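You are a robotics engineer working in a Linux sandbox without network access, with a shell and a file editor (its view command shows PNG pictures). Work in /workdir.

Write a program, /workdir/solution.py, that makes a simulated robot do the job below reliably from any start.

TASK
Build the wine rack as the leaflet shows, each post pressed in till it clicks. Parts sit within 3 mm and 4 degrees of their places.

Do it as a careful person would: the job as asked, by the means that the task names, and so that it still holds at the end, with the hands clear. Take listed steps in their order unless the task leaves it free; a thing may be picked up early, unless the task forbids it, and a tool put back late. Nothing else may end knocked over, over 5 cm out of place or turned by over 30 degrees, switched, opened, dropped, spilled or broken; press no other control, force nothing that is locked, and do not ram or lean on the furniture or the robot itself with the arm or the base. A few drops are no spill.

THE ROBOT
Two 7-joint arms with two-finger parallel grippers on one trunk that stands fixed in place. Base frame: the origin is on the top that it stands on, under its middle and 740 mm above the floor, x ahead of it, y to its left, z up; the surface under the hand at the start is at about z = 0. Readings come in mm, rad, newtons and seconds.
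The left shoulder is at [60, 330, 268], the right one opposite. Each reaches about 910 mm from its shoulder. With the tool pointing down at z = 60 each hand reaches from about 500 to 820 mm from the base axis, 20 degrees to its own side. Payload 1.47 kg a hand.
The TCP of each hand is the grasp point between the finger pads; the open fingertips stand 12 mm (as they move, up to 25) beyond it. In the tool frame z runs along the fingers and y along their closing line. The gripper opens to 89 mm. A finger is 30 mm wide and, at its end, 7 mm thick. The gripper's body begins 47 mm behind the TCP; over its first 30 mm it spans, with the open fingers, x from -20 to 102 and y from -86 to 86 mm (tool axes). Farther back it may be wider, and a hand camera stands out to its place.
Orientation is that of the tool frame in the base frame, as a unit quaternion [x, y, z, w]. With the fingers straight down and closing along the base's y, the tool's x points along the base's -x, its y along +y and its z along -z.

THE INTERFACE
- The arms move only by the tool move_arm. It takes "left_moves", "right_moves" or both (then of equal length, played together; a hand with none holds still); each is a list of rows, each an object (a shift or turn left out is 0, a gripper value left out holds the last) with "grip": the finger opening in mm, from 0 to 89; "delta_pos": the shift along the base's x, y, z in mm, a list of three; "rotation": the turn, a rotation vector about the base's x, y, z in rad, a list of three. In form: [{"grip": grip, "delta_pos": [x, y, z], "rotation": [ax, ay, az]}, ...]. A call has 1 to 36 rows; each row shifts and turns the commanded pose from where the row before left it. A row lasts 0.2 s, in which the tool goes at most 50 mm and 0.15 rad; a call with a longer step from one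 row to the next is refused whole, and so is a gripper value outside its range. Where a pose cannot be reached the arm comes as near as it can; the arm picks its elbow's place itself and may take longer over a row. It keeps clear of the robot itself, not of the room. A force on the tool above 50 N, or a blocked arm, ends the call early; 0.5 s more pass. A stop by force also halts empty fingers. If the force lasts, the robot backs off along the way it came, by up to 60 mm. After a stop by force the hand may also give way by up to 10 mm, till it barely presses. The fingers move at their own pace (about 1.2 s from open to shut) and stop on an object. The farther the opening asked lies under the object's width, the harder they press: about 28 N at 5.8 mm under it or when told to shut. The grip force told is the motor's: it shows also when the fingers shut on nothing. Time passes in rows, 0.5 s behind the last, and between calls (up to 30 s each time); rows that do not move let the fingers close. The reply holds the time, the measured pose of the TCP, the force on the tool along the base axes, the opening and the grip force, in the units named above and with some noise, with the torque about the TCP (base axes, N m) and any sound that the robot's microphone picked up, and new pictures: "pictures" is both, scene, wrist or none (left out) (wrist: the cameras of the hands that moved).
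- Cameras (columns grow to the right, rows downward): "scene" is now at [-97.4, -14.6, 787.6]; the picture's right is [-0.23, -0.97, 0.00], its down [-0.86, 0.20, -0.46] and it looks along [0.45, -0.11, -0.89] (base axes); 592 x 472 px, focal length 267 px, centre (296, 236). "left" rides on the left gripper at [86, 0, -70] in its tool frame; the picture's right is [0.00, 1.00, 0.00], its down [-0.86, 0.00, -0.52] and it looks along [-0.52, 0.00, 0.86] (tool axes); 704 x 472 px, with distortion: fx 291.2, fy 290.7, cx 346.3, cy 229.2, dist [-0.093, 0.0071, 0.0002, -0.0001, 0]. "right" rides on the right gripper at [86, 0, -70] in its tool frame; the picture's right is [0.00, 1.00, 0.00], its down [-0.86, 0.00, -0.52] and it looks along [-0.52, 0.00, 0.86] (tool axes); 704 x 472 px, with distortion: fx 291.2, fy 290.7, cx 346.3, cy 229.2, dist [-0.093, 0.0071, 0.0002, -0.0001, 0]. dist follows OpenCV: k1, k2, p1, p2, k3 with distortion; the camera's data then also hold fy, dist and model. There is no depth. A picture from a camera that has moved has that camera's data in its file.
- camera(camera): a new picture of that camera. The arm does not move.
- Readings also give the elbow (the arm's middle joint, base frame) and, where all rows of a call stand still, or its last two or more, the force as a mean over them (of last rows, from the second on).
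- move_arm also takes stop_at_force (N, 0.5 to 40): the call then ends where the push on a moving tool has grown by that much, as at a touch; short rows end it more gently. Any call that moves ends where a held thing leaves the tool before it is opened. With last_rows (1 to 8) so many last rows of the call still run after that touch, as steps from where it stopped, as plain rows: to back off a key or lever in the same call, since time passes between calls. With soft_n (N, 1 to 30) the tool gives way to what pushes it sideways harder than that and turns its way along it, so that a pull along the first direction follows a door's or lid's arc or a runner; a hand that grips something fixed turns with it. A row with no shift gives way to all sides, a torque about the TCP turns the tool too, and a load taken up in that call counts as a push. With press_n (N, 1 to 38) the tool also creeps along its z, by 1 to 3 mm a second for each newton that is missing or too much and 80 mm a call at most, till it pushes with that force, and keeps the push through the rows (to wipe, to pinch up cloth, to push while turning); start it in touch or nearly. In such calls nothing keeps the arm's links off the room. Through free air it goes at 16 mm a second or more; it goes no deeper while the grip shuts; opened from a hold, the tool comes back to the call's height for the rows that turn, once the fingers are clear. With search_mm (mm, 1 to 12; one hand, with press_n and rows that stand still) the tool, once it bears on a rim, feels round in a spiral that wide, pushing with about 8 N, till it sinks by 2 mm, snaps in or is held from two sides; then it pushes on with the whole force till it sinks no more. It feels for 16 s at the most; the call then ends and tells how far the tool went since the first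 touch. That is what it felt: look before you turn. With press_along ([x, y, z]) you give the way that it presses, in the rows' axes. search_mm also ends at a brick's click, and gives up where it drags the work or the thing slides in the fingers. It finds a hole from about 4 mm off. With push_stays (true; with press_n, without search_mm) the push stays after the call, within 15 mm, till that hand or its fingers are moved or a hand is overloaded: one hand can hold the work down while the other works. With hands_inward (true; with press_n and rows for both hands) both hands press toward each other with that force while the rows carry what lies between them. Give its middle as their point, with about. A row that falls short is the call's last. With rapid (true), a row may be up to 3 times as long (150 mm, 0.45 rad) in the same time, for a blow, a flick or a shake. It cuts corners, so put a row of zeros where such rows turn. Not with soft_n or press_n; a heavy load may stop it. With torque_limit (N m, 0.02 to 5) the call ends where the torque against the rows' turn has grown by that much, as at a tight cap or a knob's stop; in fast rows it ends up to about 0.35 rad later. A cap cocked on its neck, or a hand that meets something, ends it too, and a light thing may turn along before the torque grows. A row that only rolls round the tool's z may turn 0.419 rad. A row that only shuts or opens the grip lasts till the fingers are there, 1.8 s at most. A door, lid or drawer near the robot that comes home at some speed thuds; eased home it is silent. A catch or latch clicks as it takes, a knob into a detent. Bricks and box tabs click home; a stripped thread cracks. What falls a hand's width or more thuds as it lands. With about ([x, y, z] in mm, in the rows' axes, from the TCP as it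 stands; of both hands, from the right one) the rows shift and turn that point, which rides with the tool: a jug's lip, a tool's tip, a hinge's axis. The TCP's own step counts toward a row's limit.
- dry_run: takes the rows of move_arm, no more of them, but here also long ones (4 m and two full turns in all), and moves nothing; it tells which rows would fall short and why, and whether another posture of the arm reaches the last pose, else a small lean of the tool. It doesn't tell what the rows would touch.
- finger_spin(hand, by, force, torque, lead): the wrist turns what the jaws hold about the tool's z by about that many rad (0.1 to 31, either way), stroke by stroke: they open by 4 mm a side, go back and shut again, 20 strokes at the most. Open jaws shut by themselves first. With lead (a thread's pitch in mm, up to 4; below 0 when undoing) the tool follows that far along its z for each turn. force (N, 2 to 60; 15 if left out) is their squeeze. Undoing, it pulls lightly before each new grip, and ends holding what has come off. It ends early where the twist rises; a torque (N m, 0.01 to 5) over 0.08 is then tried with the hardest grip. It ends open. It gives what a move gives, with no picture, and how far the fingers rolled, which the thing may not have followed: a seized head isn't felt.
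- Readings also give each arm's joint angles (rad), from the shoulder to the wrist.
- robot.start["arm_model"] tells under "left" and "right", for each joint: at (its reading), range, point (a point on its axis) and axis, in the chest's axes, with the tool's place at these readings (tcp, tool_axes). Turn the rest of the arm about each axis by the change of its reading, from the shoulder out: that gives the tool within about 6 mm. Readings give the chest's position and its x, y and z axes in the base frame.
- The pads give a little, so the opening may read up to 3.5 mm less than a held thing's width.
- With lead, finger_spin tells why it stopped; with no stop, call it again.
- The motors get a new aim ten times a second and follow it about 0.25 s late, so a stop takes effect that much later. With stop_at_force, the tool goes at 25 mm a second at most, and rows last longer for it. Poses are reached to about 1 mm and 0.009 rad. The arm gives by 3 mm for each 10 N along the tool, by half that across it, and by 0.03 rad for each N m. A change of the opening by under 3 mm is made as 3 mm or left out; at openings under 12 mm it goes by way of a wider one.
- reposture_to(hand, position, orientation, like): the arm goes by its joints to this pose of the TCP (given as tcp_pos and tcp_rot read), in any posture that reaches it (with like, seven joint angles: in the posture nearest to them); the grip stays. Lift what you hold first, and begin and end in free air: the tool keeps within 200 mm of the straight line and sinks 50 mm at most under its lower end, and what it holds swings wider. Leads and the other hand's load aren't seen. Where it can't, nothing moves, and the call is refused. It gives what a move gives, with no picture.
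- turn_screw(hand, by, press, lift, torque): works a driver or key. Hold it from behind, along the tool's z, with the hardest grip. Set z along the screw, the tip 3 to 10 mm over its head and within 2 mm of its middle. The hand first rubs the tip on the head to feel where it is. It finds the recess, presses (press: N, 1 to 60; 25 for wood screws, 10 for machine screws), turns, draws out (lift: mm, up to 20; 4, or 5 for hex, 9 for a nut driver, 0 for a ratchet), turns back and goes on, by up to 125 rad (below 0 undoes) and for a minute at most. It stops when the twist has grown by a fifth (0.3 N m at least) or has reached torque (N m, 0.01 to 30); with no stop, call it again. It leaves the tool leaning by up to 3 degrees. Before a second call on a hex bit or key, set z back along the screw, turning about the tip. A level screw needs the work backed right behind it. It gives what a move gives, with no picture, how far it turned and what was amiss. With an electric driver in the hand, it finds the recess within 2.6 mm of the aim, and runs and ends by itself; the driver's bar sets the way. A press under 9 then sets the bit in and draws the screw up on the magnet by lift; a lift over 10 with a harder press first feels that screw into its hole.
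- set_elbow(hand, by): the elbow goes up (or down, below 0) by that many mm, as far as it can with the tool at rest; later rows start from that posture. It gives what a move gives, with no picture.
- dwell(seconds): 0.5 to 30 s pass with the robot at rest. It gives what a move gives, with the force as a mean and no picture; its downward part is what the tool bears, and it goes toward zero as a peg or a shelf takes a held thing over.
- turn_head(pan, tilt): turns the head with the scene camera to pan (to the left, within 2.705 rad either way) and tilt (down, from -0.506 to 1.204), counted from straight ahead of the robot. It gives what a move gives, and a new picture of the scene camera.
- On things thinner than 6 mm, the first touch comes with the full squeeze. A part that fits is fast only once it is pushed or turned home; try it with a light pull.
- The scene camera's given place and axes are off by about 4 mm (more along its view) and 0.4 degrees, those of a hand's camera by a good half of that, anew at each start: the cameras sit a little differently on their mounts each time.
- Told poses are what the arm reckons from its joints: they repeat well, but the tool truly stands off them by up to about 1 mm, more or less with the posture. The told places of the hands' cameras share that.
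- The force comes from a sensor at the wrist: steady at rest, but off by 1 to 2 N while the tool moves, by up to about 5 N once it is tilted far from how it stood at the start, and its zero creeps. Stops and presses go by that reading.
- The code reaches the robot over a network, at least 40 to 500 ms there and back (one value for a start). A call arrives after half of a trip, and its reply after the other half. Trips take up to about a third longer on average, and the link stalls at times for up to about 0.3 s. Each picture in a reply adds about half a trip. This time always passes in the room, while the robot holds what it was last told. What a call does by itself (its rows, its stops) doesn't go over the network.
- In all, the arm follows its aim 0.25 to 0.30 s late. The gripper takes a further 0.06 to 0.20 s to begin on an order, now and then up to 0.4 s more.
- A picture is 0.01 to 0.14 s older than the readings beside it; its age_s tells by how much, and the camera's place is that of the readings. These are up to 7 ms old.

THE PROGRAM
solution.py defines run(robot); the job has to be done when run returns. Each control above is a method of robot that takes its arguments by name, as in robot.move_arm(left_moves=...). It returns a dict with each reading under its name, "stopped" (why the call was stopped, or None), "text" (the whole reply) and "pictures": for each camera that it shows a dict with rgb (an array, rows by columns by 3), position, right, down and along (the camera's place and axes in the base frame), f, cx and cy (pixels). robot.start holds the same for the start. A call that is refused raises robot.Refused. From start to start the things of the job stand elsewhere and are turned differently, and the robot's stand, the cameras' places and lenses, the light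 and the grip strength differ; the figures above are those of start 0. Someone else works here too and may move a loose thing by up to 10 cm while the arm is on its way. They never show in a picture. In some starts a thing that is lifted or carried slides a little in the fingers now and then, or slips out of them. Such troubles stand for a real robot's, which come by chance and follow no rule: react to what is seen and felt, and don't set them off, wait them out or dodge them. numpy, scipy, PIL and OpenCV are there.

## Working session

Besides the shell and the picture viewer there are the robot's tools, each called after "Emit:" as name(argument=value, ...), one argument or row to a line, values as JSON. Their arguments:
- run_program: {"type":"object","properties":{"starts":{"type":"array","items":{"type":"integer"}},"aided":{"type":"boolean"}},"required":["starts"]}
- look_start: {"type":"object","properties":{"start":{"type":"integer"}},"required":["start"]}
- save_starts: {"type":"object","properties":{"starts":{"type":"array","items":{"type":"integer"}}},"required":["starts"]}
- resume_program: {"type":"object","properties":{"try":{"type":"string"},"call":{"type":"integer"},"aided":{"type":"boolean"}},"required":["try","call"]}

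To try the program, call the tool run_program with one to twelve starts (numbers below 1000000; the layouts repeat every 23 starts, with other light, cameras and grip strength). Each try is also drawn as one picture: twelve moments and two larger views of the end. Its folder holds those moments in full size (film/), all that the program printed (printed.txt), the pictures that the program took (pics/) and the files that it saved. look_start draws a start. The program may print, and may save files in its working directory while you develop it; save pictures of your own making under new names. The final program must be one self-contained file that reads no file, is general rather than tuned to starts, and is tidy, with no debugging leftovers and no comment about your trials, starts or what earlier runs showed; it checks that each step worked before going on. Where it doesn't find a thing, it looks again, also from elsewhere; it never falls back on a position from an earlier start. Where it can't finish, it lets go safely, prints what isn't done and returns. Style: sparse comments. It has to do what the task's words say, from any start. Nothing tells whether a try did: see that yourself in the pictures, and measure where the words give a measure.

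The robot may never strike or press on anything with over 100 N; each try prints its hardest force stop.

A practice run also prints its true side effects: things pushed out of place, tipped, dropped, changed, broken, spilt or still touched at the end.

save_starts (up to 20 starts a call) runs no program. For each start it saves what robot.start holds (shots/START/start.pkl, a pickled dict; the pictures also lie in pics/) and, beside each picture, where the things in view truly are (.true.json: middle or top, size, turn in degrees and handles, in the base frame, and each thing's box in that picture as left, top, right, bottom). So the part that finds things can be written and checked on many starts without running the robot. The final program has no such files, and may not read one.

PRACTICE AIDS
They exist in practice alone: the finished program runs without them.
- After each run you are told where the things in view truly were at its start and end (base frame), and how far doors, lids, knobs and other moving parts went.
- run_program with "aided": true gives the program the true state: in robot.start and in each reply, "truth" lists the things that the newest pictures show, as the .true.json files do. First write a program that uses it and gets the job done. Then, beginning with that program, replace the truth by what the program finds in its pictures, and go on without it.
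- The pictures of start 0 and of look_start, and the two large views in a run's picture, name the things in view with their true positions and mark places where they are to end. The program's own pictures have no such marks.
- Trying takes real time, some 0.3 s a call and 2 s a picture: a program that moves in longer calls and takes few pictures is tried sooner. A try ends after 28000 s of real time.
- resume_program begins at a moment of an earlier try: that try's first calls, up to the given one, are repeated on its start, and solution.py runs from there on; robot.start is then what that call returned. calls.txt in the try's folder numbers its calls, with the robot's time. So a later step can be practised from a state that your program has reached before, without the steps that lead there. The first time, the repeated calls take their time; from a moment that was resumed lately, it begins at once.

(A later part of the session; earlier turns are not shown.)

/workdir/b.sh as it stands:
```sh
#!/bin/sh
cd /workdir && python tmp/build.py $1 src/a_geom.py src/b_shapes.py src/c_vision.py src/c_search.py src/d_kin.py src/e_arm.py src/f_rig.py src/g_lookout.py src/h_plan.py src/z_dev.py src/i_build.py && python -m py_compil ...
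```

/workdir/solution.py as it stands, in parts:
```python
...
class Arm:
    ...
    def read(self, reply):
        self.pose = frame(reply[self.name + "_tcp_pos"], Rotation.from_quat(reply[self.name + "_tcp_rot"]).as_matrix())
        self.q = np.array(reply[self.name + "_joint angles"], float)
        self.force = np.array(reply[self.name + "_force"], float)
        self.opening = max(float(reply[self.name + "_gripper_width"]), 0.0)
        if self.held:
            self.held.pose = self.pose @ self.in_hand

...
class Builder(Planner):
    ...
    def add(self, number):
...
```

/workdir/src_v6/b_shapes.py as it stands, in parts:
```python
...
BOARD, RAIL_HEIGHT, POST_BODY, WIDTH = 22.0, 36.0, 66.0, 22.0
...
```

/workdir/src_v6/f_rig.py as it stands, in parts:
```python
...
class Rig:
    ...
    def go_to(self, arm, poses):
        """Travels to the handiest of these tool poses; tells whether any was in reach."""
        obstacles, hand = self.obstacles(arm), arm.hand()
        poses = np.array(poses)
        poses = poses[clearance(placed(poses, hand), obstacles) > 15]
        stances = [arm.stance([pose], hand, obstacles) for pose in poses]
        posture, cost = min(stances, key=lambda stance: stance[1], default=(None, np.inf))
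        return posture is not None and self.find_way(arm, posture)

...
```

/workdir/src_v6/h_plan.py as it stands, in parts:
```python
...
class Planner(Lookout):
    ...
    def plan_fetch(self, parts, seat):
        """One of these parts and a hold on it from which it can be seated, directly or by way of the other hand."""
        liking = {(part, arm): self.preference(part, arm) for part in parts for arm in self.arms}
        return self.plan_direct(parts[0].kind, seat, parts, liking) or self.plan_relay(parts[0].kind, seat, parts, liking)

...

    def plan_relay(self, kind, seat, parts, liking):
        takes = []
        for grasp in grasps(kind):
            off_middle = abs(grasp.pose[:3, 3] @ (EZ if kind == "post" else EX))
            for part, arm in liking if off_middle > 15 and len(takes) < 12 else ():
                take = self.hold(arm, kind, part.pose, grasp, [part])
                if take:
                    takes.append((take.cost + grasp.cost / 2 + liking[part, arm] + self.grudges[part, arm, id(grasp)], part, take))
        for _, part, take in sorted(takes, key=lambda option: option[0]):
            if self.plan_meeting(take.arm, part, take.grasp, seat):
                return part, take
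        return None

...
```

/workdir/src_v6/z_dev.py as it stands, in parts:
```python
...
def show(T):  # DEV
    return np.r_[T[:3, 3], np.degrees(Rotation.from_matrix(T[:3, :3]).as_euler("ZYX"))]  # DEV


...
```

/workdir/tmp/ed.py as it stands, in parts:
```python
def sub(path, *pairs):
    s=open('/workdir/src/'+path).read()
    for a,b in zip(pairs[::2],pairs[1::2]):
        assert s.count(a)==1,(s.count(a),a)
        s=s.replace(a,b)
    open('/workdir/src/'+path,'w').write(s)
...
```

```bash
cd /workdir && awk '/^STEP 2 /{p=1} /^STEP 3 /{p=0} p' runs/029_start142/trace.txt | cut -c1-420 | tail -24
```

```text
    in hand [-0.05  0.28 -0.08  0.19  0.02  0.02] 0.8 [ 0.47  0.27 -0.63  0.19  0.29  0.1 ] 0.86 106.0
   #73 t=156/239 left rep dq 0.01  -> [283.0, 88.0, 169.8] F[-0.2, 0.0, -1.2] w21.9 
   #74 t=158/241 left 2 rows [  0.2   0.1 -50. ]   -> [283.2, 88.3, 119.4] F[-0.4, -0.1, -0.9] w21.9 
    in hand [-0.03  0.28 -0.13  0.18  0.04  0.01] 0.79 [ 0.47  0.26 -0.68  0.19  0.29  0.02] 0.86 106.0
    rack [ 0.28 -0.38  0.57] -0.02 0.88 241.0
   #76 t=160/244 left 2 rows [  0.2  -0.4 -36.3]   -> [283.2, 88.2, 83.7] F[-0.4, 0.1, -0.7] w21.9 
    in hand [-0.08  0.27 -0.1   0.15  0.    0.01] 0.74 [ 0.45  0.3  -0.72  0.19  0.34  0.13] 0.8 106.0
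    rack [-0.25  0.18  0.31] 0.07 0.81 164.5
   #78 t=162/247 left 1 rows [-0.2 -0.  -5.7]   -> [283.3, 87.9, 78.2] F[-0.3, 0.0, -0.9] w21.9 
   #79 t=163/250 left 11 rows [ -0.   -0.  -31.1]  {'stop_at_force': 12} -> [283.0, 88.2, 72.2] F[-0.7, 0.5, -1.1] w21.9 ["stopped in row 5 (left hand): the force on the tool changed by as much as was asked; the commanded pose now lies on the row's line, as far along as the tool got"]
    down [ -0.4    0.07 -11.35  -0.05   0.05  -0.09] [-0.7  0.5 -1.1] [] 
   #80 t=176/282 left 3 rows [0 0 0]  {'press_n': 14, 'search_mm': 3, 'press_along': [0, 0, -1]} -> [276.1, 93.7, 58.4] F[-7.4, -9.6, 9.4] w21.9 ['the left tool went since the first touch: [-7.0, 5.7, -2.1]']
    search [-7.68  5.06  2.45 -2.19  0.56 -0.01] [-7.4 -9.6  9.4] [] ['the left tool went since the first touch: [-7.0, 5.7, -2.1]']
   #81 t=178/285 left 1 rows [0 0 0] 44.0  -> [276.0, 93.7, 58.3] F[-0.5, 0.1, 0.1] w43.5 
   #82 t=180/286 left 3 rows [-0.1  0.  89.9]   -> [276.5, 100.1, 143.0] F[-0.2, 0.0, -0.3] w43.5 
    rack [-4.88 -1.69 -0.41] 1.74 0.49 275.0
    sits [-1.37  3.76  2.07  0.31  1.16  4.53] 0.26 0.15 190.5
   #84 t=183/289 left 1 rows [0 0 0] 89.0  -> [276.7, 99.7, 142.9] F[-0.1, 0.2, 0.1] w88.8 
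   #85 t=185/290 left rep dq 0.03  -> [231.7, 92.9, 278.7] F[-0.4, -0.1, -0.4] w88.8 
   #87 t=188/293 left rep dq 0.01  -> [257.7, 67.8, 279.2] F[-0.5, 0.1, 0.0] w88.8 
   #89 t=191/297 left rep dq 0.05  -> [319.6, 93.4, 279.3] F[0.1, 0.2, -0.2] w88.8 
   #91 t=195/300 left rep dq 0.02  -> [294.0, 155.3, 278.9] F[-0.6, 0.1, 0.1] w88.8 
    rack [-7.92  7.11 -0.42] 1.74 0.85 1249.0
    sits [ 0.77  0.02 -0.21  0.31 -0.04  0.08] 0.9 0.9 1248.0
```

```bash
cd /workdir && sed -n 1,100p src/b_shapes.py; sed -n 160,273p src/b_shapes.py; python - <<'E'
import ast,re,collections
s=open('/workdir/solution.py').read(); t=ast.parse(s)
names=collections.Counter(re.findall(r'[A-Za-z_][A-Za-z_0-9]*',s))
defs=set()
for n in ast.walk(t):
    if isinstance(n,(ast.FunctionDef,ast.ClassDef)): defs.add(n.name); defs|={a.arg for a in getattr(getattr(n,'args',None),'args',[])}
    if isinstance(n,ast.Name) and isinstance(n.ctx,ast.Store): defs.add(n.id)
    if isinstance(n,ast.Attribute) and isinstance(n.ctx,ast.Store): defs.add(n.attr)
print('once:',[d for d in defs if names[d]<2])
loads={n.attr for n in ast.walk(t) if isinstance(n,ast.Attribute) and isinstance(n.ctx,ast.Load)}
print('attr never read:',{n.attr for n in ast.walk(t) if isinstance(n,ast.Attribute) and isinstance(n.ctx,ast.Store)}-loads)
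for f in ast.walk(t):
    if isinstance(f,ast.FunctionDef):
        st={n.id for n in ast.walk(f) if isinstance(n,ast.Name) and isinstance(n.ctx,ast.Store)}|{a.arg for a in f.args.args}
        ld={n.id for n in ast.walk(f) if isinstance(n,ast.Name) and isinstance(n.ctx,ast.Load)}
        if st-ld-{'_','self'}: print(f.name,st-ld-{'_','self'})
print([w for w in ('DEV','report','trace','show(','open(','pickle','truth') if w in s], max(len(l) for l in s.split('\n')), sum(len(l)>130 for l in s.split('\n')))
print([l.strip() for l in s.split('\n') if '#' in l and '-----' not in l])
E
```

```text
from a_geom import *  # DEV


# ---------------------------------------------------------------- shapes (mm)

PEG_X, PEG_Y, PEG_LENGTH = 110.0, 65.0, 14.0
THIN_PEG, THICK_PEG, HOLE_R = 4.3, 5.7, 5.85
BOARD, RAIL_HEIGHT, POST_BODY, WIDTH = 22.0, 36.0, 66.0, 22.0
TIER = RAIL_HEIGHT + POST_BODY
HOLDER_SOCKETS = (-97.5, -32.5, 32.5, 97.5)
SIGNS = (-1, 1)


def box(centre, half, rot=np.eye(3), round_=False):
    """A solid as rows: centre, three axes, half sizes, and a flag for a cylinder along z."""
    return np.vstack([centre, np.asarray(rot).T, half, [round_, 0, 0]]).astype(float)


def span(x, y, z):
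    low, high = np.sort([x, y, z]).T
    return box((low + high) / 2, (high - low) / 2)


def placed(T, solids):
    """Solids (n, 6, 3) carried by one frame or by a stack of frames."""
    out = np.broadcast_to(solids, T.shape[:-2] + solids.shape).copy()
    out[..., :4, :] = solids[:, :4] @ np.swapaxes(T[..., None, :3, :3], -1, -2)
    out[..., 0, :] += T[..., None, :3, 3]
    return out


def grown(solids, by):
    out = solids.copy()
    out[..., 4, :] += by
    return out


def lowest(solids):
    return solids[..., 0, 2] - (np.abs(solids[..., 1:4, 2]) * solids[..., 4, :]).sum(-1)


def highest(solids):
    return 2 * solids[..., 0, 2] - lowest(solids)


class Shape:
    """Sharp edges, round sides, points on the faces and solids of a part, about its own middle."""

    def __init__(self, colour):
        self.colour = colour
        self.edges, self.sides, self.skin, self.solids = [], [], [], []

    def edge(self, points, tangents, face_a, face_b, weight):
        rows = np.broadcast_arrays(points, tangents, face_a, face_b, np.full(3, float(weight)))
        self.edges.append(np.stack(rows, 1))

    def line(self, a, b, face_a, face_b, weight=1.0, step=5.0):
        a, b = np.array(a, float), np.array(b, float)
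        count = max(1, round((np.linalg.norm(b - a) - 3) / step))
        t = (np.arange(count)[:, None] + 0.5) / count
        self.edge(a + t * (b - a), unit(b - a), face_a, face_b, weight)

    def ring(self, centre, radius, up, outward, weight=1.0, count=16):
        angle = np.arange(count) * 2 * np.pi / count
        radial = np.stack([np.cos(angle), np.sin(angle), 0 * angle], 1)
        self.edge(centre + radius * radial, np.cross(EZ, radial), up * EZ, outward * radial, weight)

    def rod(self, x, y, z, radius, weight=1.0, step=3.0):
        self.solids.append(box([x, y, np.mean(z)], [radius, radius, abs(z[1] - z[0]) / 2], round_=True))
        self.sides += [[x, y, h, radius, weight] for h in np.arange(min(z) + 2, max(z) - 1.9, step)]

    def peg(self, x, y, foot, up, radius):
        self.rod(x, y, (foot, foot + up * (PEG_LENGTH - 0.5)), radius, 1.5, 2.0)
        self.ring([x, y, foot + up * (PEG_LENGTH - 1.2)], radius - 0.1, up, 1)

    def slab(self, x, y, z, weight=1.0, step=5.0, skip=()):
        limits = np.array([x, y, z], float)
        for along in range(3):
            i, j = [k for k in range(3) if k != along]
            for si, sj in itertools.product((0, 1), repeat=2):
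                if (along, sj) in skip:
                    continue
                ends = np.zeros((2, 3))
                ends[:, along], ends[:, i], ends[:, j] = limits[along], limits[i, si], limits[j, sj]
                self.line(*ends, SIGNS[si] * np.eye(3)[i], SIGNS[sj] * np.eye(3)[j], weight, step)
        self.solids.append(span(x, y, z))

    def paint(self, xs, ys, zs, normal):
        self.skin += [[point, normal] for point in itertools.product(xs, ys, zs)]

    def finish(self):
        self.edges = np.concatenate(self.edges)
        self.sides = np.array(self.sides, float).reshape(-1, 5)
        self.skin, self.solids = np.array(self.skin, float), np.array(self.solids)
        low = (self.solids[:, 0] - self.solids[:, 4]).min(0)
        high = (self.solids[:, 0] + self.solids[:, 4]).max(0)
        self.half = (high - low) / 2
        return self



def holder_shape():
    """The block that the posts come in; its x axis runs under their row."""
    shape = Shape("ochre")
    shape.slab((-122.5, 122.5), (-24, 80), (-9, 9), 0.6, 7.0)
    for s in SIGNS:
        shape.ring([s * PEG_Y, 60, 9], 6.5, 1, -1)
    shape.paint(np.linspace(-115, 115, 11), [22, 40, 70], [9], EZ)
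    return shape.finish()


def leaflet_shape():
    """The board that shows the steps, upright on the middle of its foot."""
    shape = Shape("cream")
    shape.line([0, -211, 0], [0, 211, 0], -EX, -EZ, step=8.0)
    for s in SIGNS:
        shape.line([0, s * 211, 0], [0, s * 211, 297], -EX, s * EY, step=6.0)
    shape.solids.append(span((0, 330), (-211, 211), (0, 320)))
    return shape.finish()


LEAFLET = leaflet_shape()
SHAPES = {"base": base_shape(), "neck rail": rail_shape("pine", 15.1, 10.8),
          "bottle rail": rail_shape("walnut", 32.0, 16.0), "post": post_shape(),
          "top bar": bar_shape(), "holder": holder_shape()}


def joined(shapes, poses):
    """Upright shapes as one."""
    whole = Shape(shapes[0].colour)
    for shape, pose in zip(shapes, poses):
        edges, sides = shape.edges.copy(), shape.sides.copy()
        edges[:, :4] = edges[:, :4] @ pose[:3, :3].T
        edges[:, 0] += pose[:3, 3]
        sides[:, :3] = apply(pose, sides[:, :3])
        whole.edges.append(edges)
        whole.sides += list(sides)
        whole.solids += list(placed(pose, shape.solids))
    whole.skin = shapes[0].skin
    return whole.finish()


def fingertip(opening):
    """How far the fingertips stand beyond the TCP."""
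    return math.sqrt(55.0 ** 2 - (opening / 2 - 9) ** 2) - 30


def gripper_solids(opening):
    """Fingers first (six solids), then the body, the camera and the wrist."""
    tip, inside = fingertip(opening), opening / 2
    knuckle = np.array([np.interp(opening, [22, 40, 60, 89], v) for v in ([55, 64, 73, 81], [-44, -50, -58, -69])])
    root = np.array([inside + 10, tip - 46])
    along = unit(knuckle - root)
    solids = []
    for s in SIGNS:
        solids.append(span((-15.5, 15.5), (s * inside, s * (inside + 7.5)), (tip - 10, tip)))
        solids.append(span((-15.5, 15.5), (s * inside, s * (inside + 13)), (tip - 42, tip - 10)))
        solids.append(span((-17, 17), (s * inside, s * (inside + 16)), (-60, tip - 42)))
    for s in SIGNS:
        middle = (root + knuckle) / 2
        rot = np.array([[1, 0, 0], [0, s * along[0], -along[1]], [0, along[1], s * along[0]]])
        solids.append(box([0, s * middle[0], middle[1]], [10, np.linalg.norm(knuckle - root) / 2 + 5, 8], rot))
        solids.append(span((-8, 8), (s * 45, s * (knuckle[0] + 7)), (-92, knuckle[1])))
    solids += [span((-24, 31), (-52, 52), (-80, -47)), span((-36, 38), (-52, 52), (-160, -80)),
               span((38, 80), (-6, 6), (-125, -88)), span((72, 114), (-16, 16), (-100, -54)),
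               span((-42, 42), (-42, 42), (-215, -160))]
    return np.array(solids)


# ---------------------------------------------------------------- clearances

def extent(solids):
    return (np.abs(solids[..., 1:4, :]) * solids[..., 4, :, None]).sum(-2)


def nearest_in(solids, points):
    """The nearest point of each box, or of each cylinder's axis."""
    half = solids[:, 4] * np.where(solids[:, 5, :1] > 0, EZ, 1)
    local = np.clip(times(solids[:, 1:4], points - solids[:, 0]), -half, half)
    return solids[:, 0] + (local[:, :, None] * solids[:, 1:4]).sum(1)


def gaps(a, b):
    """A lower bound on the distance of each pair of solids, below zero where they overlap."""
    on_b = nearest_in(b, nearest_in(a, nearest_in(b, a[:, 0])))
    crossed = np.cross(a[:, 1:4, None], b[:, None, 1:4]).reshape(-1, 9, 3)
    normals = np.concatenate([a[:, 1:4], b[:, 1:4], crossed, (on_b - nearest_in(a, on_b))[:, None]], 1)
    normals = unit(normals + 1e-6 * EZ)
    gap = np.abs(times(normals, b[:, 0] - a[:, 0]))
    for solids in (a, b):
        x, y, z = np.moveaxis(np.abs(normals @ np.swapaxes(solids[:, 1:4], 1, 2)) * solids[:, None, 4], -1, 0)
        gap -= z + np.where(solids[:, 5, :1] > 0, np.hypot(x, y), x + y)
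    return gap.max(1)


def clearance(movers, others, cap=30.0):
    """The least gap, up to `cap`, from each set of movers (n, m, 6, 3) to the other solids."""
    apart = (np.abs(movers[:, :, None, 0] - others[..., None, :, 0, :])
             - extent(movers)[:, :, None] - extent(others)[..., None, :, :])
    n, i, j = np.nonzero((apart < cap).all(-1))
    least = np.full(len(movers), float(cap))
    np.minimum.at(least, n, gaps(movers[n, i], others[j] if others.ndim == 3 else others[n, j]))
    return least


def slab_below(height):
    return span((-2000, 2000), (-2000, 2000), (-100, height))[None]


def sunk(shape, pose, others):
    """How deep a part in this pose would be in the table or, pegs aside, in the other solids."""
    own = placed(pose, shape.solids)
    bodies = [solids[solids[:, 4, 0] > HOLE_R] for solids in (own, others)]
    return -min(lowest(own).min(), clearance(bodies[0][None], bodies[1])[0])
once: ['run', 'BOARD']
attr never read: set()
go_to {'cost'}
plan_relay {'parts'}
[] 138 5
['mirrored = at_shoulder @ np.diag([1, -self.side, 1, 1])  # the limbs are given for the right arm', 'share = 0.5 if kind in RAILS else 1.0  # a rail has play, so it is drawn toward its proper place', "for _ in FEET[part.kind]:  # a search may find one foot's hole only", 'for height in (0, 15):  # the fingertips may stand out under the part']
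```

```bash
cd /workdir/tmp && python - <<'E'
from ed import *
sub('b_shapes.py','BOARD, RAIL_HEIGHT, POST_BODY, WIDTH = 22.0, 36.0, 66.0, 22.0','RAIL_HEIGHT, POST_BODY, WIDTH = 36.0, 66.0, 22.0')
sub('f_rig.py','posture, cost = min(stances','posture, _ = min(stances')
sub('h_plan.py','self.plan_relay(parts[0].kind, seat, parts, liking)','self.plan_relay(parts[0].kind, seat, liking)','def plan_relay(self, kind, seat, parts, liking)','def plan_relay(self, kind, seat, liking)')
E
grep -n "plan_relay\|BOARD" *.py ../src/*.py | cut -c1-150; cd /workdir && ./b.sh
```

```text
a.py:147:            choice = self.plan_direct(group[0].kind, seat, group, liking) or self.plan_relay(group[0].kind, seat, group, liking)
a.py:154:sub('h_plan.py','        return best or self.plan_relay(kind, seat, parts, liking)','        return best',
../src/h_plan.py:118:        return self.plan_direct(parts[0].kind, seat, parts, liking) or self.plan_relay(parts[0].kind, seat, liking)
../src/h_plan.py:151:    def plan_relay(self, kind, seat, liking):
2228 solution.py
```

Emit:
run_program(
  starts=[144,145,146,147,148,149,150,151,152,153,154,155],
)

```text
start 144: the program ran to its end; ended at 936 s after 514 calls; force stops 0; side effects: none; picture: runs/030_start144/film.png
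truly, at the start (base frame, mm): wine rack base middle [471.0, 110.0, 18.0], turned 179.0 degrees; neck rail middle [331.0, 245.0, 18.0], turned 6.0 degrees; bottle rail middle [382.0, -90.0, 18.0], turned 164.0 degrees; neck rail middle [306.0, 337.0, 18.0], turned -164.0 degrees; bottle rail middle [356.0, -176.0, 18.0], turned 178.0 degrees; neck rail middle [551.0, 350.0, 18.0], turned 62.0 degrees; bottle rail middle [314.0, -251.0, 18.0], turned -3.0 degrees; top bar middle [381.0, 575.0, 16.0], turned 107.0 degrees; top bar middle [324.0, -459.0, 18.0], turned -28.0 degrees; rack post middle [245.0, 435.0, 51.0], turned -90.0 degrees; rack post middle [310.0, 435.0, 51.0], turned -90.0 degrees; rack post middle [245.0, -315.0, 51.0], turned -90.0 degrees; rack post middle [310.0, -315.0, 51.0], turned -90.0 degrees; rack post middle [375.0, 435.0, 51.0], turned -90.0 degrees; rack post middle [440.0, 435.0, 51.0], turned -90.0 degrees; rack post middle [375.0, -315.0, 51.0], turned -90.0 degrees
truly, at the end (base frame, mm): wine rack base middle [471.0, 110.0, 18.0], turned 179.0 degrees; neck rail middle [469.0, 45.0, 40.0], turned -1.0 degrees; bottle rail middle [473.0, 175.0, 40.0], turned 179.0 degrees; neck rail middle [470.0, 45.0, 142.0], turned 178.0 degrees; bottle rail middle [472.0, 175.0, 142.0], turned 178.0 degrees; neck rail middle [469.0, 45.0, 244.0], turned -2.0 degrees; bottle rail middle [472.0, 175.0, 244.0], turned -2.0 degrees; top bar middle [360.0, 113.0, 264.0], turned -1.0 degrees; top bar middle [580.0, 107.0, 264.0], turned 179.0 degrees; rack post middle [582.0, 172.0, 193.0], turned -141.0 degrees; rack post middle [362.0, 178.0, 193.0], turned -141.0 degrees; rack post middle [360.0, 48.0, 193.0], turned -33.0 degrees;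 rack post middle [579.0, 42.0, 91.0], turned -67.0 degrees; rack post middle [583.0, 172.0, 91.0], turned -112.0 degrees; rack post middle [580.0, 42.0, 193.0], turned -149.0 degrees; rack post middle [363.0, 178.0, 91.0], turned -31.0 degrees
The wine rack is built.

start 145: the program ran to its end; ended at 694 s after 449 calls; force stops 0; side effects: none; picture: runs/030_start145/film.png
truly, at the start (base frame, mm): wine rack base middle [206.0, -84.0, 18.0], turned 67.0 degrees; neck rail middle [414.0, -1.0, 18.0], turned 93.0 degrees; bottle rail middle [483.0, 36.0, 18.0], turned -81.0 degrees; neck rail middle [221.0, 174.0, 18.0], turned 180.0 degrees; bottle rail middle [340.0, -285.0, 18.0], turned -8.0 degrees; neck rail middle [471.0, 263.0, 18.0], turned 12.0 degrees; bottle rail middle [416.0, -356.0, 18.0], turned 179.0 degrees; top bar middle [401.0, 495.0, 16.0], turned 70.0 degrees; top bar middle [342.0, -475.0, 20.0], turned -90.0 degrees; rack post middle [245.0, 335.0, 51.0], turned -90.0 degrees; rack post middle [310.0, 335.0, 51.0], turned -90.0 degrees; rack post middle [245.0, -415.0, 51.0], turned -90.0 degrees; rack post middle [310.0, -415.0, 51.0], turned -90.0 degrees; rack post middle [375.0, 335.0, 51.0], turned -90.0 degrees; rack post middle [440.0, 335.0, 51.0], turned -90.0 degrees; rack post middle [375.0, -415.0, 51.0], turned -90.0 degrees
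truly, at the end (base frame, mm): wine rack base middle [206.0, -91.0, 18.0], turned 64.0 degrees; neck rail middle [264.0, -121.0, 40.0], turned 64.0 degrees; bottle rail middle [148.0, -62.0, 142.0], turned -116.0 degrees; neck rail middle [264.0, -120.0, 142.0], turned -117.0 degrees; bottle rail middle [148.0, -62.0, 40.0], turned 64.0 degrees; neck rail middle [265.0, -120.0, 244.0], turned -117.0 degrees; bottle rail middle [148.0, -61.0, 244.0], turned -117.0 degrees; top bar middle [157.0, -189.0, 264.0], turned 63.0 degrees; top bar middle [256.0, 7.0, 264.0], turned -117.0 degrees; rack post middle [313.0, -22.0, 193.0], turned -118.0 degrees; rack post middle [99.0, -160.0, 193.0], turned -41.0 degrees; rack post middle [197.0, 37.0, 193.0], turned -67.0 degrees; rack post middle [197.0, 37.0, 91.0], turned -85.0 degrees; rack post middle [215.0, -219.0, 193.0], turned -156.0 degrees; rack post middle [215.0, -219.0, 91.0], turned -146.0 degrees; rack post middle [313.0, -22.0, 91.0], turned -24.0 degrees
The wine rack is built.

start 146: the program ran to its end; ended at 747 s after 435 calls; force stops 0; side effects: none; picture: runs/030_start146/film.png
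truly, at the start (base frame, mm): wine rack base middle [296.0, 175.0, 18.0], turned 175.0 degrees; neck rail middle [317.0, 336.0, 18.0], turned 11.0 degrees; bottle rail middle [351.0, -12.0, 18.0], turned 15.0 degrees; neck rail middle [245.0, 411.0, 18.0], turned -7.0 degrees; bottle rail middle [120.0, -83.0, 18.0], turned 73.0 degrees; neck rail middle [297.0, 472.0, 18.0], turned -1.0 degrees; bottle rail middle [354.0, -116.0, 18.0], turned 11.0 degrees; top bar middle [343.0, 595.0, 20.0], turned -90.0 degrees; top bar middle [323.0, -341.0, 16.0], turned 104.0 degrees; rack post middle [245.0, 535.0, 51.0], turned -90.0 degrees; rack post middle [310.0, 535.0, 51.0], turned -90.0 degrees; rack post middle [245.0, -215.0, 51.0], turned -90.0 degrees; rack post middle [310.0, -215.0, 51.0], turned -90.0 degrees; rack post middle [375.0, 535.0, 51.0], turned -90.0 degrees; rack post middle [440.0, 535.0, 51.0], turned -90.0 degrees; rack post middle [375.0, -215.0, 51.0], turned -90.0 degrees
truly, at the end (base frame, mm): wine rack base middle [296.0, 174.0, 18.0], turned 175.0 degrees; neck rail middle [301.0, 239.0, 40.0], turned -5.0 degrees; bottle rail middle [290.0, 109.0, 40.0], turned -5.0 degrees; neck rail middle [301.0, 239.0, 142.0], turned -5.0 degrees; bottle rail middle [290.0, 109.0, 142.0], turned 175.0 degrees; neck rail middle [300.0, 239.0, 244.0], turned -5.0 degrees; bottle rail middle [290.0, 109.0, 244.0], turned -5.0 degrees; top bar middle [404.0, 165.0, 264.0], turned 176.0 degrees; top bar middle [186.0, 183.0, 264.0], turned 176.0 degrees; rack post middle [411.0, 230.0, 91.0], turned -166.0 degrees; rack post middle [191.0, 248.0, 91.0], turned -73.0 degrees; rack post middle [400.0, 100.0, 91.0], turned -64.0 degrees; rack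 post middle [180.0, 119.0, 193.0], turned -72.0 degrees; rack post middle [181.0, 118.0, 91.0], turned 164.0 degrees; rack post middle [410.0, 230.0, 193.0], turned -131.0 degrees; rack post middle [191.0, 248.0, 193.0], turned -111.0 degrees
The wine rack is built.

start 147: the program ran to its end; ended at 684 s after 482 calls; force stops 0; side effects: none; picture: runs/030_start147/film.png
truly, at the start (base frame, mm): wine rack base middle [257.0, -35.0, 18.0], turned -134.0 degrees; neck rail middle [267.0, 163.0, 18.0], turned -5.0 degrees; bottle rail middle [305.0, -238.0, 18.0], turned -4.0 degrees; neck rail middle [350.0, 212.0, 18.0], turned 0.0 degrees; bottle rail middle [353.0, -305.0, 18.0], turned 0.0 degrees; neck rail middle [315.0, 262.0, 18.0], turned -3.0 degrees; bottle rail middle [389.0, -361.0, 18.0], turned 0.0 degrees; top bar middle [602.0, 269.0, 16.0], turned 30.0 degrees; top bar middle [371.0, -581.0, 16.0], turned -50.0 degrees; rack post middle [245.0, 335.0, 51.0], turned -90.0 degrees; rack post middle [310.0, 335.0, 51.0], turned -90.0 degrees; rack post middle [245.0, -415.0, 51.0], turned -90.0 degrees; rack post middle [310.0, -415.0, 51.0], turned -90.0 degrees; rack post middle [375.0, 335.0, 51.0], turned -90.0 degrees; rack post middle [440.0, 335.0, 51.0], turned -90.0 degrees; rack post middle [375.0, -415.0, 51.0], turned -90.0 degrees
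truly, at the end (base frame, mm): wine rack base middle [257.0, -35.0, 18.0], turned -134.0 degrees; neck rail middle [304.0, -80.0, 142.0], turned -134.0 degrees; bottle rail middle [210.0, 10.0, 40.0], turned 46.0 degrees; neck rail middle [304.0, -80.0, 40.0], turned 46.0 degrees; bottle rail middle [211.0, 11.0, 142.0], turned 46.0 degrees; neck rail middle [304.0, -79.0, 244.0], turned 46.0 degrees; bottle rail middle [211.0, 11.0, 244.0], turned 46.0 degrees; top bar middle [181.0, -114.0, 264.0], turned 46.0 degrees; top bar middle [334.0, 45.0, 264.0], turned -134.0 degrees; rack post middle [287.0, 90.0, 193.0], turned -147.0 degrees; rack post middle [380.0, -1.0, 91.0], turned -90.0 degrees; rack post middle [380.0, 0.0, 193.0], turned -11.0 degrees; rack post middle [135.0, -69.0, 193.0], turned -9.0 degrees; rack post middle [228.0, -159.0, 91.0], turned 153.0 degrees; rack post middle [134.0, -69.0, 91.0], turned 157.0 degrees; rack post middle [228.0, -159.0, 193.0], turned -15.0 degrees
The wine rack is built.

start 148: the program ran to its end; ended at 593 s after 433 calls; force stops 0; side effects: none; picture: runs/030_start148/film.png
truly, at the start (base frame, mm): wine rack base middle [389.0, 255.0, 18.0], turned -3.0 degrees; neck rail middle [436.0, 404.0, 18.0], turned -177.0 degrees; bottle rail middle [319.0, -94.0, 18.0], turned -4.0 degrees; neck rail middle [190.0, 85.0, 18.0], turned 91.0 degrees; bottle rail middle [300.0, -142.0, 18.0], turned 0.0 degrees; bottle rail middle [319.0, -197.0, 18.0], turned 1.0 degrees; top bar middle [322.0, 629.0, 18.0], turned -27.0 degrees; top bar middle [292.0, -325.0, 20.0], turned -90.0 degrees; rack post middle [260.0, 485.0, 51.0], turned -90.0 degrees; rack post middle [195.0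, -265.0, 51.0], turned -90.0 degrees; rack post middle [260.0, -265.0, 51.0], turned -90.0 degrees; rack post middle [325.0, 485.0, 51.0], turned -90.0 degrees; rack post middle [390.0, 485.0, 51.0], turned -90.0 degrees; rack post middle [325.0, -265.0, 51.0], turned -90.0 degrees; rack post middle [390.0, -265.0, 51.0], turned -90.0 degrees; leaflet middle [569.0, -231.0, 133.0], turned -92.0 degrees
truly, at the end (base frame, mm): wine rack base middle [389.0, 255.0, 18.0], turned -3.0 degrees; neck rail middle [385.0, 190.0, 142.0], turned 177.0 degrees; bottle rail middle [392.0, 320.0, 142.0], turned -3.0 degrees; neck rail middle [385.0, 190.0, 40.0], turned -3.0 degrees; bottle rail middle [392.0, 320.0, 40.0], turned 177.0 degrees; neck rail middle [385.0, 190.0, 244.0], turned 177.0 degrees; bottle rail middle [392.0, 320.0, 244.0], turned -3.0 degrees; top bar middle [278.0, 261.0, 264.0], turned 177.0 degrees; top bar middle [498.0, 250.0, 264.0], turned -3.0 degrees; rack post middle [502.0, 315.0, 193.0], turned -143.0 degrees; rack post middle [282.0, 325.0, 193.0], turned -141.0 degrees; rack post middle [495.0, 185.0, 193.0], turned -93.0 degrees; rack post middle [282.0, 326.0, 91.0], turned -18.0 degrees; rack post middle [502.0, 315.0, 91.0], turned -138.0 degrees; rack post middle [275.0, 196.0, 193.0], turned -156.0 degrees; rack post middle [275.0, 196.0, 91.0], turned -67.0 degrees
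The wine rack is built.

start 149: the program ran to its end; ended at 745 s after 488 calls; force stops 0; side effects: none; picture: runs/030_start149/film.png
truly, at the start (base frame, mm): wine rack base middle [405.0, 136.0, 18.0], turned 92.0 degrees; neck rail middle [292.0, 316.0, 18.0], turned -176.0 degrees; bottle rail middle [248.0, 13.0, 18.0], turned -91.0 degrees; neck rail middle [288.0, 397.0, 18.0], turned -9.0 degrees; bottle rail middle [134.0, -99.0, 18.0], turned 110.0 degrees; neck rail middle [315.0, 466.0, 18.0], turned -2.0 degrees; bottle rail middle [502.0, -281.0, 18.0], turned -85.0 degrees; top bar middle [354.0, 693.0, 16.0], turned 91.0 degrees; top bar middle [306.0, -364.0, 16.0], turned 100.0 degrees; rack post middle [245.0, 535.0, 51.0], turned -90.0 degrees; rack post middle [310.0, 535.0, 51.0], turned -90.0 degrees; rack post middle [245.0, -215.0, 51.0], turned -90.0 degrees; rack post middle [310.0, -215.0, 51.0], turned -90.0 degrees; rack post middle [375.0, 535.0, 51.0], turned -90.0 degrees; rack post middle [440.0, 535.0, 51.0], turned -90.0 degrees; rack post middle [375.0, -215.0, 51.0], turned -90.0 degrees
truly, at the end (base frame, mm): wine rack base middle [405.0, 136.0, 18.0], turned 92.0 degrees; neck rail middle [470.0, 138.0, 40.0], turned 92.0 degrees; bottle rail middle [340.0, 134.0, 142.0], turned -88.0 degrees; neck rail middle [470.0, 138.0, 142.0], turned -88.0 degrees; bottle rail middle [340.0, 134.0, 40.0], turned 92.0 degrees; neck rail middle [470.0, 138.0, 244.0], turned -88.0 degrees; bottle rail middle [340.0, 134.0, 244.0], turned -88.0 degrees; top bar middle [409.0, 26.0, 264.0], turned 92.0 degrees; top bar middle [401.0, 245.0, 264.0], turned -88.0 degrees; rack post middle [344.0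, 24.0, 91.0], turned 90.0 degrees; rack post middle [466.0, 248.0, 91.0], turned -95.0 degrees; rack post middle [336.0, 244.0, 193.0], turned -45.0 degrees; rack post middle [466.0, 248.0, 193.0], turned -34.0 degrees; rack post middle [336.0, 244.0, 91.0], turned -126.0 degrees; rack post middle [474.0, 28.0, 193.0], turned -143.0 degrees; rack post middle [344.0, 24.0, 193.0], turned -109.0 degrees
The wine rack is built.

start 150: the program ran to its end; ended at 819 s after 553 calls; force stops 0; side effects: none; picture: runs/030_start150/film.png
truly, at the start (base frame, mm): wine rack base middle [462.0, 7.0, 18.0], turned 2.0 degrees; neck rail middle [442.0, 142.0, 18.0], turned 175.0 degrees; bottle rail middle [365.0, -201.0, 18.0], turned -19.0 degrees; neck rail middle [486.0, 205.0, 18.0], turned -173.0 degrees; bottle rail middle [386.0, -329.0, 18.0], turned -8.0 degrees; neck rail middle [390.0, 275.0, 18.0], turned -178.0 degrees; bottle rail middle [176.0, -125.0, 18.0], turned 105.0 degrees; top bar middle [141.0, 54.0, 16.0], turned -68.0 degrees; top bar middle [144.0, -484.0, 16.0], turned 165.0 degrees; rack post middle [245.0, 335.0, 51.0], turned -90.0 degrees; rack post middle [310.0, 335.0, 51.0], turned -90.0 degrees; rack post middle [245.0, -415.0, 51.0], turned -90.0 degrees; rack post middle [310.0, -415.0, 51.0], turned -90.0 degrees; rack post middle [375.0, 335.0, 51.0], turned -90.0 degrees; rack post middle [440.0, 335.0, 51.0], turned -90.0 degrees; rack post middle [375.0, -415.0, 51.0], turned -90.0 degrees
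truly, at the end (base frame, mm): wine rack base middle [462.0, 7.0, 18.0], turned 2.0 degrees; neck rail middle [464.0, -58.0, 40.0], turned -178.0 degrees; bottle rail middle [459.0, 72.0, 40.0], turned 2.0 degrees; neck rail middle [464.0, -58.0, 142.0], turned -178.0 degrees; bottle rail middle [459.0, 72.0, 142.0], turned 2.0 degrees; neck rail middle [463.0, -58.0, 244.0], turned -179.0 degrees; bottle rail middle [459.0, 73.0, 244.0], turned 2.0 degrees; top bar middle [351.0, 5.0, 264.0], turned -178.0 degrees; top bar middle [571.0, 10.0, 264.0], turned 2.0 degrees; rack post middle [349.0, 69.0, 193.0], turned -112.0 degrees; rack post middle [354.0, -61.0, 91.0], turned -178.0 degrees; rack post middle [349.0, 68.0, 91.0], turned -136.0 degrees; rack post middle [354.0, -61.0, 193.0], turned -25.0 degrees
The wine rack is built.

start 151: the program ran to its end; ended at 897 s after 553 calls; force stops 0; side effects: none; picture: runs/030_start151/film.png
truly, at the start (base frame, mm): wine rack base middle [426.0, -10.0, 18.0], turned 84.0 degrees; neck rail middle [240.0, 445.0, 18.0], turned 36.0 degrees; bottle rail middle [343.0, -215.0, 18.0], turned -12.0 degrees; neck rail middle [439.0, 223.0, 18.0], turned 152.0 degrees; bottle rail middle [332.0, -298.0, 18.0], turned 4.0 degrees; neck rail middle [194.0, 32.0, 18.0], turned -50.0 degrees; bottle rail middle [357.0, -353.0, 18.0], turned -5.0 degrees; top bar middle [454.0, 464.0, 16.0], turned -112.0 degrees; top bar middle [327.0, -570.0, 11.0], turned 121.0 degrees; rack post middle [245.0, 335.0, 51.0], turned -90.0 degrees; rack post middle [310.0, 335.0, 51.0], turned -90.0 degrees; rack post middle [245.0, -415.0, 51.0], turned -90.0 degrees; rack post middle [310.0, -415.0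, 51.0], turned -90.0 degrees; rack post middle [375.0, 335.0, 51.0], turned -90.0 degrees; rack post middle [440.0, 335.0, 51.0], turned -90.0 degrees; rack post middle [375.0, -415.0, 51.0], turned -90.0 degrees
truly, at the end (base frame, mm): wine rack base middle [423.0, -12.0, 18.0], turned 85.0 degrees; neck rail middle [488.0, -18.0, 142.0], turned 85.0 degrees; bottle rail middle [358.0, -6.0, 40.0], turned 85.0 degrees; neck rail middle [488.0, -18.0, 40.0], turned 85.0 degrees; bottle rail middle [359.0, -5.0, 142.0], turned 85.0 degrees; neck rail middle [488.0, -18.0, 244.0], turned -95.0 degrees; bottle rail middle [358.0, -5.0, 244.0], turned 85.0 degrees; top bar middle [434.0, 98.0, 264.0], turned 84.0 degrees; top bar middle [413.0, -121.0, 264.0], turned 84.0 degrees; rack post middle [368.0, 104.0, 193.0], turned -89.0 degrees; rack post middle [368.0, 104.0, 91.0], turned -112.0 degrees; rack post middle [498.0, 91.0, 193.0], turned 75.0 degrees; rack post middle [349.0, -115.0, 193.0], turned -31.0 degrees; rack post middle [478.0, -127.0, 91.0], turned -147.0 degrees; rack post middle [498.0, 92.0, 91.0], turned -116.0 degrees; rack post middle [477.0, -128.0, 193.0], turned -60.0 degrees
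The wine rack is built.

start 152: the program ran to its end; ended at 1003 s after 645 calls; force stops 0; side effects: none; picture: runs/030_start152/film.png
truly, at the start (base frame, mm): wine rack base middle [339.0, 108.0, 18.0], turned -87.0 degrees; neck rail middle [138.0, 80.0, 18.0], turned -95.0 degrees; bottle rail middle [335.0, -65.0, 18.0], turned 1.0 degrees; neck rail middle [269.0, 344.0, 18.0], turned 23.0 degrees; bottle rail middle [520.0, -190.0, 18.0], turned 89.0 degrees; neck rail middle [341.0, 640.0, 18.0], turned 4.0 degrees; bottle rail middle [88.0, -168.0, 18.0], turned -153.0 degrees; top bar middle [343.0, 545.0, 20.0], turned -90.0 degrees; top bar middle [360.0, -435.0, 16.0], turned 48.0 degrees; rack post middle [245.0, 485.0, 51.0], turned -90.0 degrees; rack post middle [310.0, 485.0, 51.0], turned -90.0 degrees; rack post middle [245.0, -265.0, 51.0], turned -90.0 degrees; rack post middle [310.0, -265.0, 51.0], turned -90.0 degrees; rack post middle [375.0, 485.0, 51.0], turned -90.0 degrees; rack post middle [440.0, 485.0, 51.0], turned -90.0 degrees; rack post middle [375.0, -265.0, 51.0], turned -90.0 degrees
truly, at the end (base frame, mm): wine rack base middle [337.0, 104.0, 18.0], turned -86.0 degrees; neck rail middle [402.0, 109.0, 40.0], turned 94.0 degrees; bottle rail middle [272.0, 99.0, 40.0], turned 94.0 degrees; neck rail middle [402.0, 109.0, 142.0], turned 94.0 degrees; bottle rail middle [272.0, 99.0, 142.0], turned 94.0 degrees; neck rail middle [402.0, 109.0, 244.0], turned -85.0 degrees; bottle rail middle [272.0, 99.0, 244.0], turned -86.0 degrees; top bar middle [345.0, -5.0, 264.0], turned 95.0 degrees; top bar middle [328.0, 213.0, 264.0], turned -85.0 degrees; rack post middle [264.0, 208.0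, 193.0], turned -149.0 degrees; rack post middle [410.0, 0.0, 193.0], turned -171.0 degrees; rack post middle [264.0, 209.0, 91.0], turned -87.0 degrees; rack post middle [394.0, 219.0, 91.0], turned -50.0 degrees; rack post middle [393.0, 219.0, 193.0], turned -152.0 degrees; rack post middle [280.0, -11.0, 193.0], turned -177.0 degrees; rack post middle [280.0, -11.0, 91.0], turned -24.0 degrees
The wine rack is built.

start 153: the program ran to its end; ended at 765 s after 560 calls; force stops 0; side effects: none; picture: runs/030_start153/film.png
truly, at the start (base frame, mm): wine rack base middle [347.0, 173.0, 18.0], turned 96.0 degrees; neck rail middle [145.0, 117.0, 18.0], turned -84.0 degrees; bottle rail middle [277.0, -52.0, 18.0], turned 3.0 degrees; neck rail middle [346.0, 375.0, 18.0], turned 1.0 degrees; bottle rail middle [253.0, -418.0, 18.0], turned -174.0 degrees; neck rail middle [279.0, 417.0, 18.0], turned 0.0 degrees; bottle rail middle [308.0, -149.0, 18.0], turned 178.0 degrees; top bar middle [385.0, 564.0, 20.0], turned 81.0 degrees; top bar middle [292.0, -325.0, 20.0], turned -90.0 degrees; rack post middle [195.0, -265.0, 51.0], turned -90.0 degrees; rack post middle [260.0, -265.0, 51.0], turned -90.0 degrees; rack post middle [325.0, 485.0, 51.0], turned -90.0 degrees; rack post middle [390.0, 485.0, 51.0], turned -90.0 degrees; rack post middle [325.0, -265.0, 51.0], turned -90.0 degrees; rack post middle [390.0, -265.0, 51.0], turned -90.0 degrees; leaflet middle [604.0, -250.0, 133.0], turned -91.0 degrees
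truly, at the end (base frame, mm): wine rack base middle [345.0, 175.0, 18.0], turned 96.0 degrees; neck rail middle [409.0, 182.0, 40.0], turned -84.0 degrees; bottle rail middle [280.0, 168.0, 40.0], turned -84.0 degrees; neck rail middle [409.0, 183.0, 142.0], turned -84.0 degrees; bottle rail middle [280.0, 168.0, 142.0], turned -83.0 degrees; neck rail middle [409.0, 183.0, 244.0], turned -84.0 degrees; bottle rail middle [280.0, 168.0, 244.0], turned -84.0 degrees; top bar middle [357.0, 67.0, 264.0], turned -83.0 degrees; top bar middle [332.0, 285.0, 264.0], turned -83.0 degrees; rack post middle [293.0, 58.0, 193.0], turned -152.0 degrees; rack post middle [397.0, 292.0, 91.0], turned -147.0 degrees; rack post middle [268.0, 277.0, 193.0], turned -49.0 degrees; rack post middle [421.0, 73.0, 193.0], turned -50.0 degrees; rack post middle [421.0, 73.0, 91.0], turned -145.0 degrees; rack post middle [293.0, 59.0, 91.0], turned -154.0 degrees; rack post middle [268.0, 277.0, 91.0], turned 4.0 degrees
The wine rack is built.

start 154: the program ran to its end; ended at 699 s after 435 calls; force stops 0; side effects: none; picture: runs/030_start154/film.png
truly, at the start (base frame, mm): wine rack base middle [347.0, 60.0, 18.0], turned 110.0 degrees; neck rail middle [348.0, 256.0, 18.0], turned 1.0 degrees; bottle rail middle [350.0, -135.0, 18.0], turned 0.0 degrees; neck rail middle [398.0, 311.0, 18.0], turned -3.0 degrees; bottle rail middle [167.0, -190.0, 18.0], turned 0.0 degrees; neck rail middle [347.0, 368.0, 18.0], turned -6.0 degrees; bottle rail middle [327.0, -255.0, 18.0], turned -1.0 degrees; top bar middle [326.0, 588.0, 16.0], turned 82.0 degrees; top bar middle [314.0, -462.0, 16.0], turned -78.0 degrees; rack post middle [245.0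, 435.0, 51.0], turned -90.0 degrees; rack post middle [310.0, 435.0, 51.0], turned -90.0 degrees; rack post middle [245.0, -315.0, 51.0], turned -90.0 degrees; rack post middle [310.0, -315.0, 51.0], turned -90.0 degrees; rack post middle [375.0, 435.0, 51.0], turned -90.0 degrees; rack post middle [440.0, 435.0, 51.0], turned -90.0 degrees; rack post middle [375.0, -315.0, 51.0], turned -90.0 degrees
truly, at the end (base frame, mm): wine rack base middle [347.0, 60.0, 18.0], turned 110.0 degrees; neck rail middle [408.0, 82.0, 40.0], turned -70.0 degrees; bottle rail middle [285.0, 38.0, 40.0], turned -70.0 degrees; neck rail middle [407.0, 82.0, 142.0], turned 109.0 degrees; bottle rail middle [285.0, 38.0, 142.0], turned -70.0 degrees; neck rail middle [407.0, 82.0, 244.0], turned -71.0 degrees; bottle rail middle [284.0, 39.0, 244.0], turned 109.0 degrees; top bar middle [382.0, -43.0, 264.0], turned -71.0 degrees; top bar middle [309.0, 164.0, 264.0], turned 109.0 degrees; rack post middle [248.0, 142.0, 193.0], turned -173.0 degrees; rack post middle [248.0, 142.0, 91.0], turned -169.0 degrees; rack post middle [322.0, -65.0, 193.0], turned 6.0 degrees; rack post middle [371.0, 185.0, 91.0], turned -40.0 degrees; rack post middle [444.0, -22.0, 193.0], turned -134.0 degrees; rack post middle [371.0, 186.0, 193.0], turned -121.0 degrees; rack post middle [322.0, -66.0, 91.0], turned -64.0 degrees
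The wine rack is built.

start 155: the program ran to its end; ended at 605 s after 445 calls; force stops 0; side effects: none; picture: runs/030_start155/film.png
truly, at the start (base frame, mm): wine rack base middle [290.0, 167.0, 18.0], turned -76.0 degrees; neck rail middle [356.0, 354.0, 18.0], turned 2.0 degrees; bottle rail middle [572.0, 206.0, 18.0], turned 142.0 degrees; neck rail middle [299.0, 459.0, 18.0], turned 1.0 degrees; bottle rail middle [382.0, -89.0, 18.0], turned 11.0 degrees; neck rail middle [324.0, 660.0, 18.0], turned 6.0 degrees; bottle rail middle [390.0, -361.0, 18.0], turned -23.0 degrees; top bar middle [358.0, 416.0, 16.0], turned 92.0 degrees; top bar middle [92.0, -107.0, 16.0], turned 174.0 degrees; rack post middle [245.0, 535.0, 51.0], turned -90.0 degrees; rack post middle [310.0, 535.0, 51.0], turned -90.0 degrees; rack post middle [245.0, -215.0, 51.0], turned -90.0 degrees; rack post middle [310.0, -215.0, 51.0], turned -90.0 degrees; rack post middle [375.0, 535.0, 51.0], turned -90.0 degrees; rack post middle [440.0, 535.0, 51.0], turned -90.0 degrees; rack post middle [375.0, -215.0, 51.0], turned -90.0 degrees
truly, at the end (base frame, mm): wine rack base middle [290.0, 168.0, 18.0], turned -76.0 degrees; neck rail middle [352.0, 183.0, 40.0], turned -76.0 degrees; bottle rail middle [226.0, 153.0, 40.0], turned 104.0 degrees; neck rail middle [352.0, 183.0, 142.0], turned -76.0 degrees; bottle rail middle [226.0, 153.0, 142.0], turned 104.0 degrees; neck rail middle [352.0, 184.0, 244.0], turned -76.0 degrees; bottle rail middle [226.0, 153.0, 244.0], turned 103.0 degrees; top bar middle [315.0, 62.0, 264.0], turned 104.0 degrees; top bar middle [263.0, 276.0, 264.0], turned -76.0 degrees; rack post middle [378.0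, 76.0, 91.0], turned -159.0 degrees; rack post middle [252.0, 46.0, 91.0], turned 167.0 degrees; rack post middle [200.0, 260.0, 193.0], turned 26.0 degrees; rack post middle [326.0, 290.0, 193.0], turned -26.0 degrees; rack post middle [201.0, 259.0, 91.0], turned -115.0 degrees; rack post middle [326.0, 290.0, 91.0], turned -136.0 degrees; rack post middle [252.0, 46.0, 193.0], turned -105.0 degrees
The wine rack is built.
```

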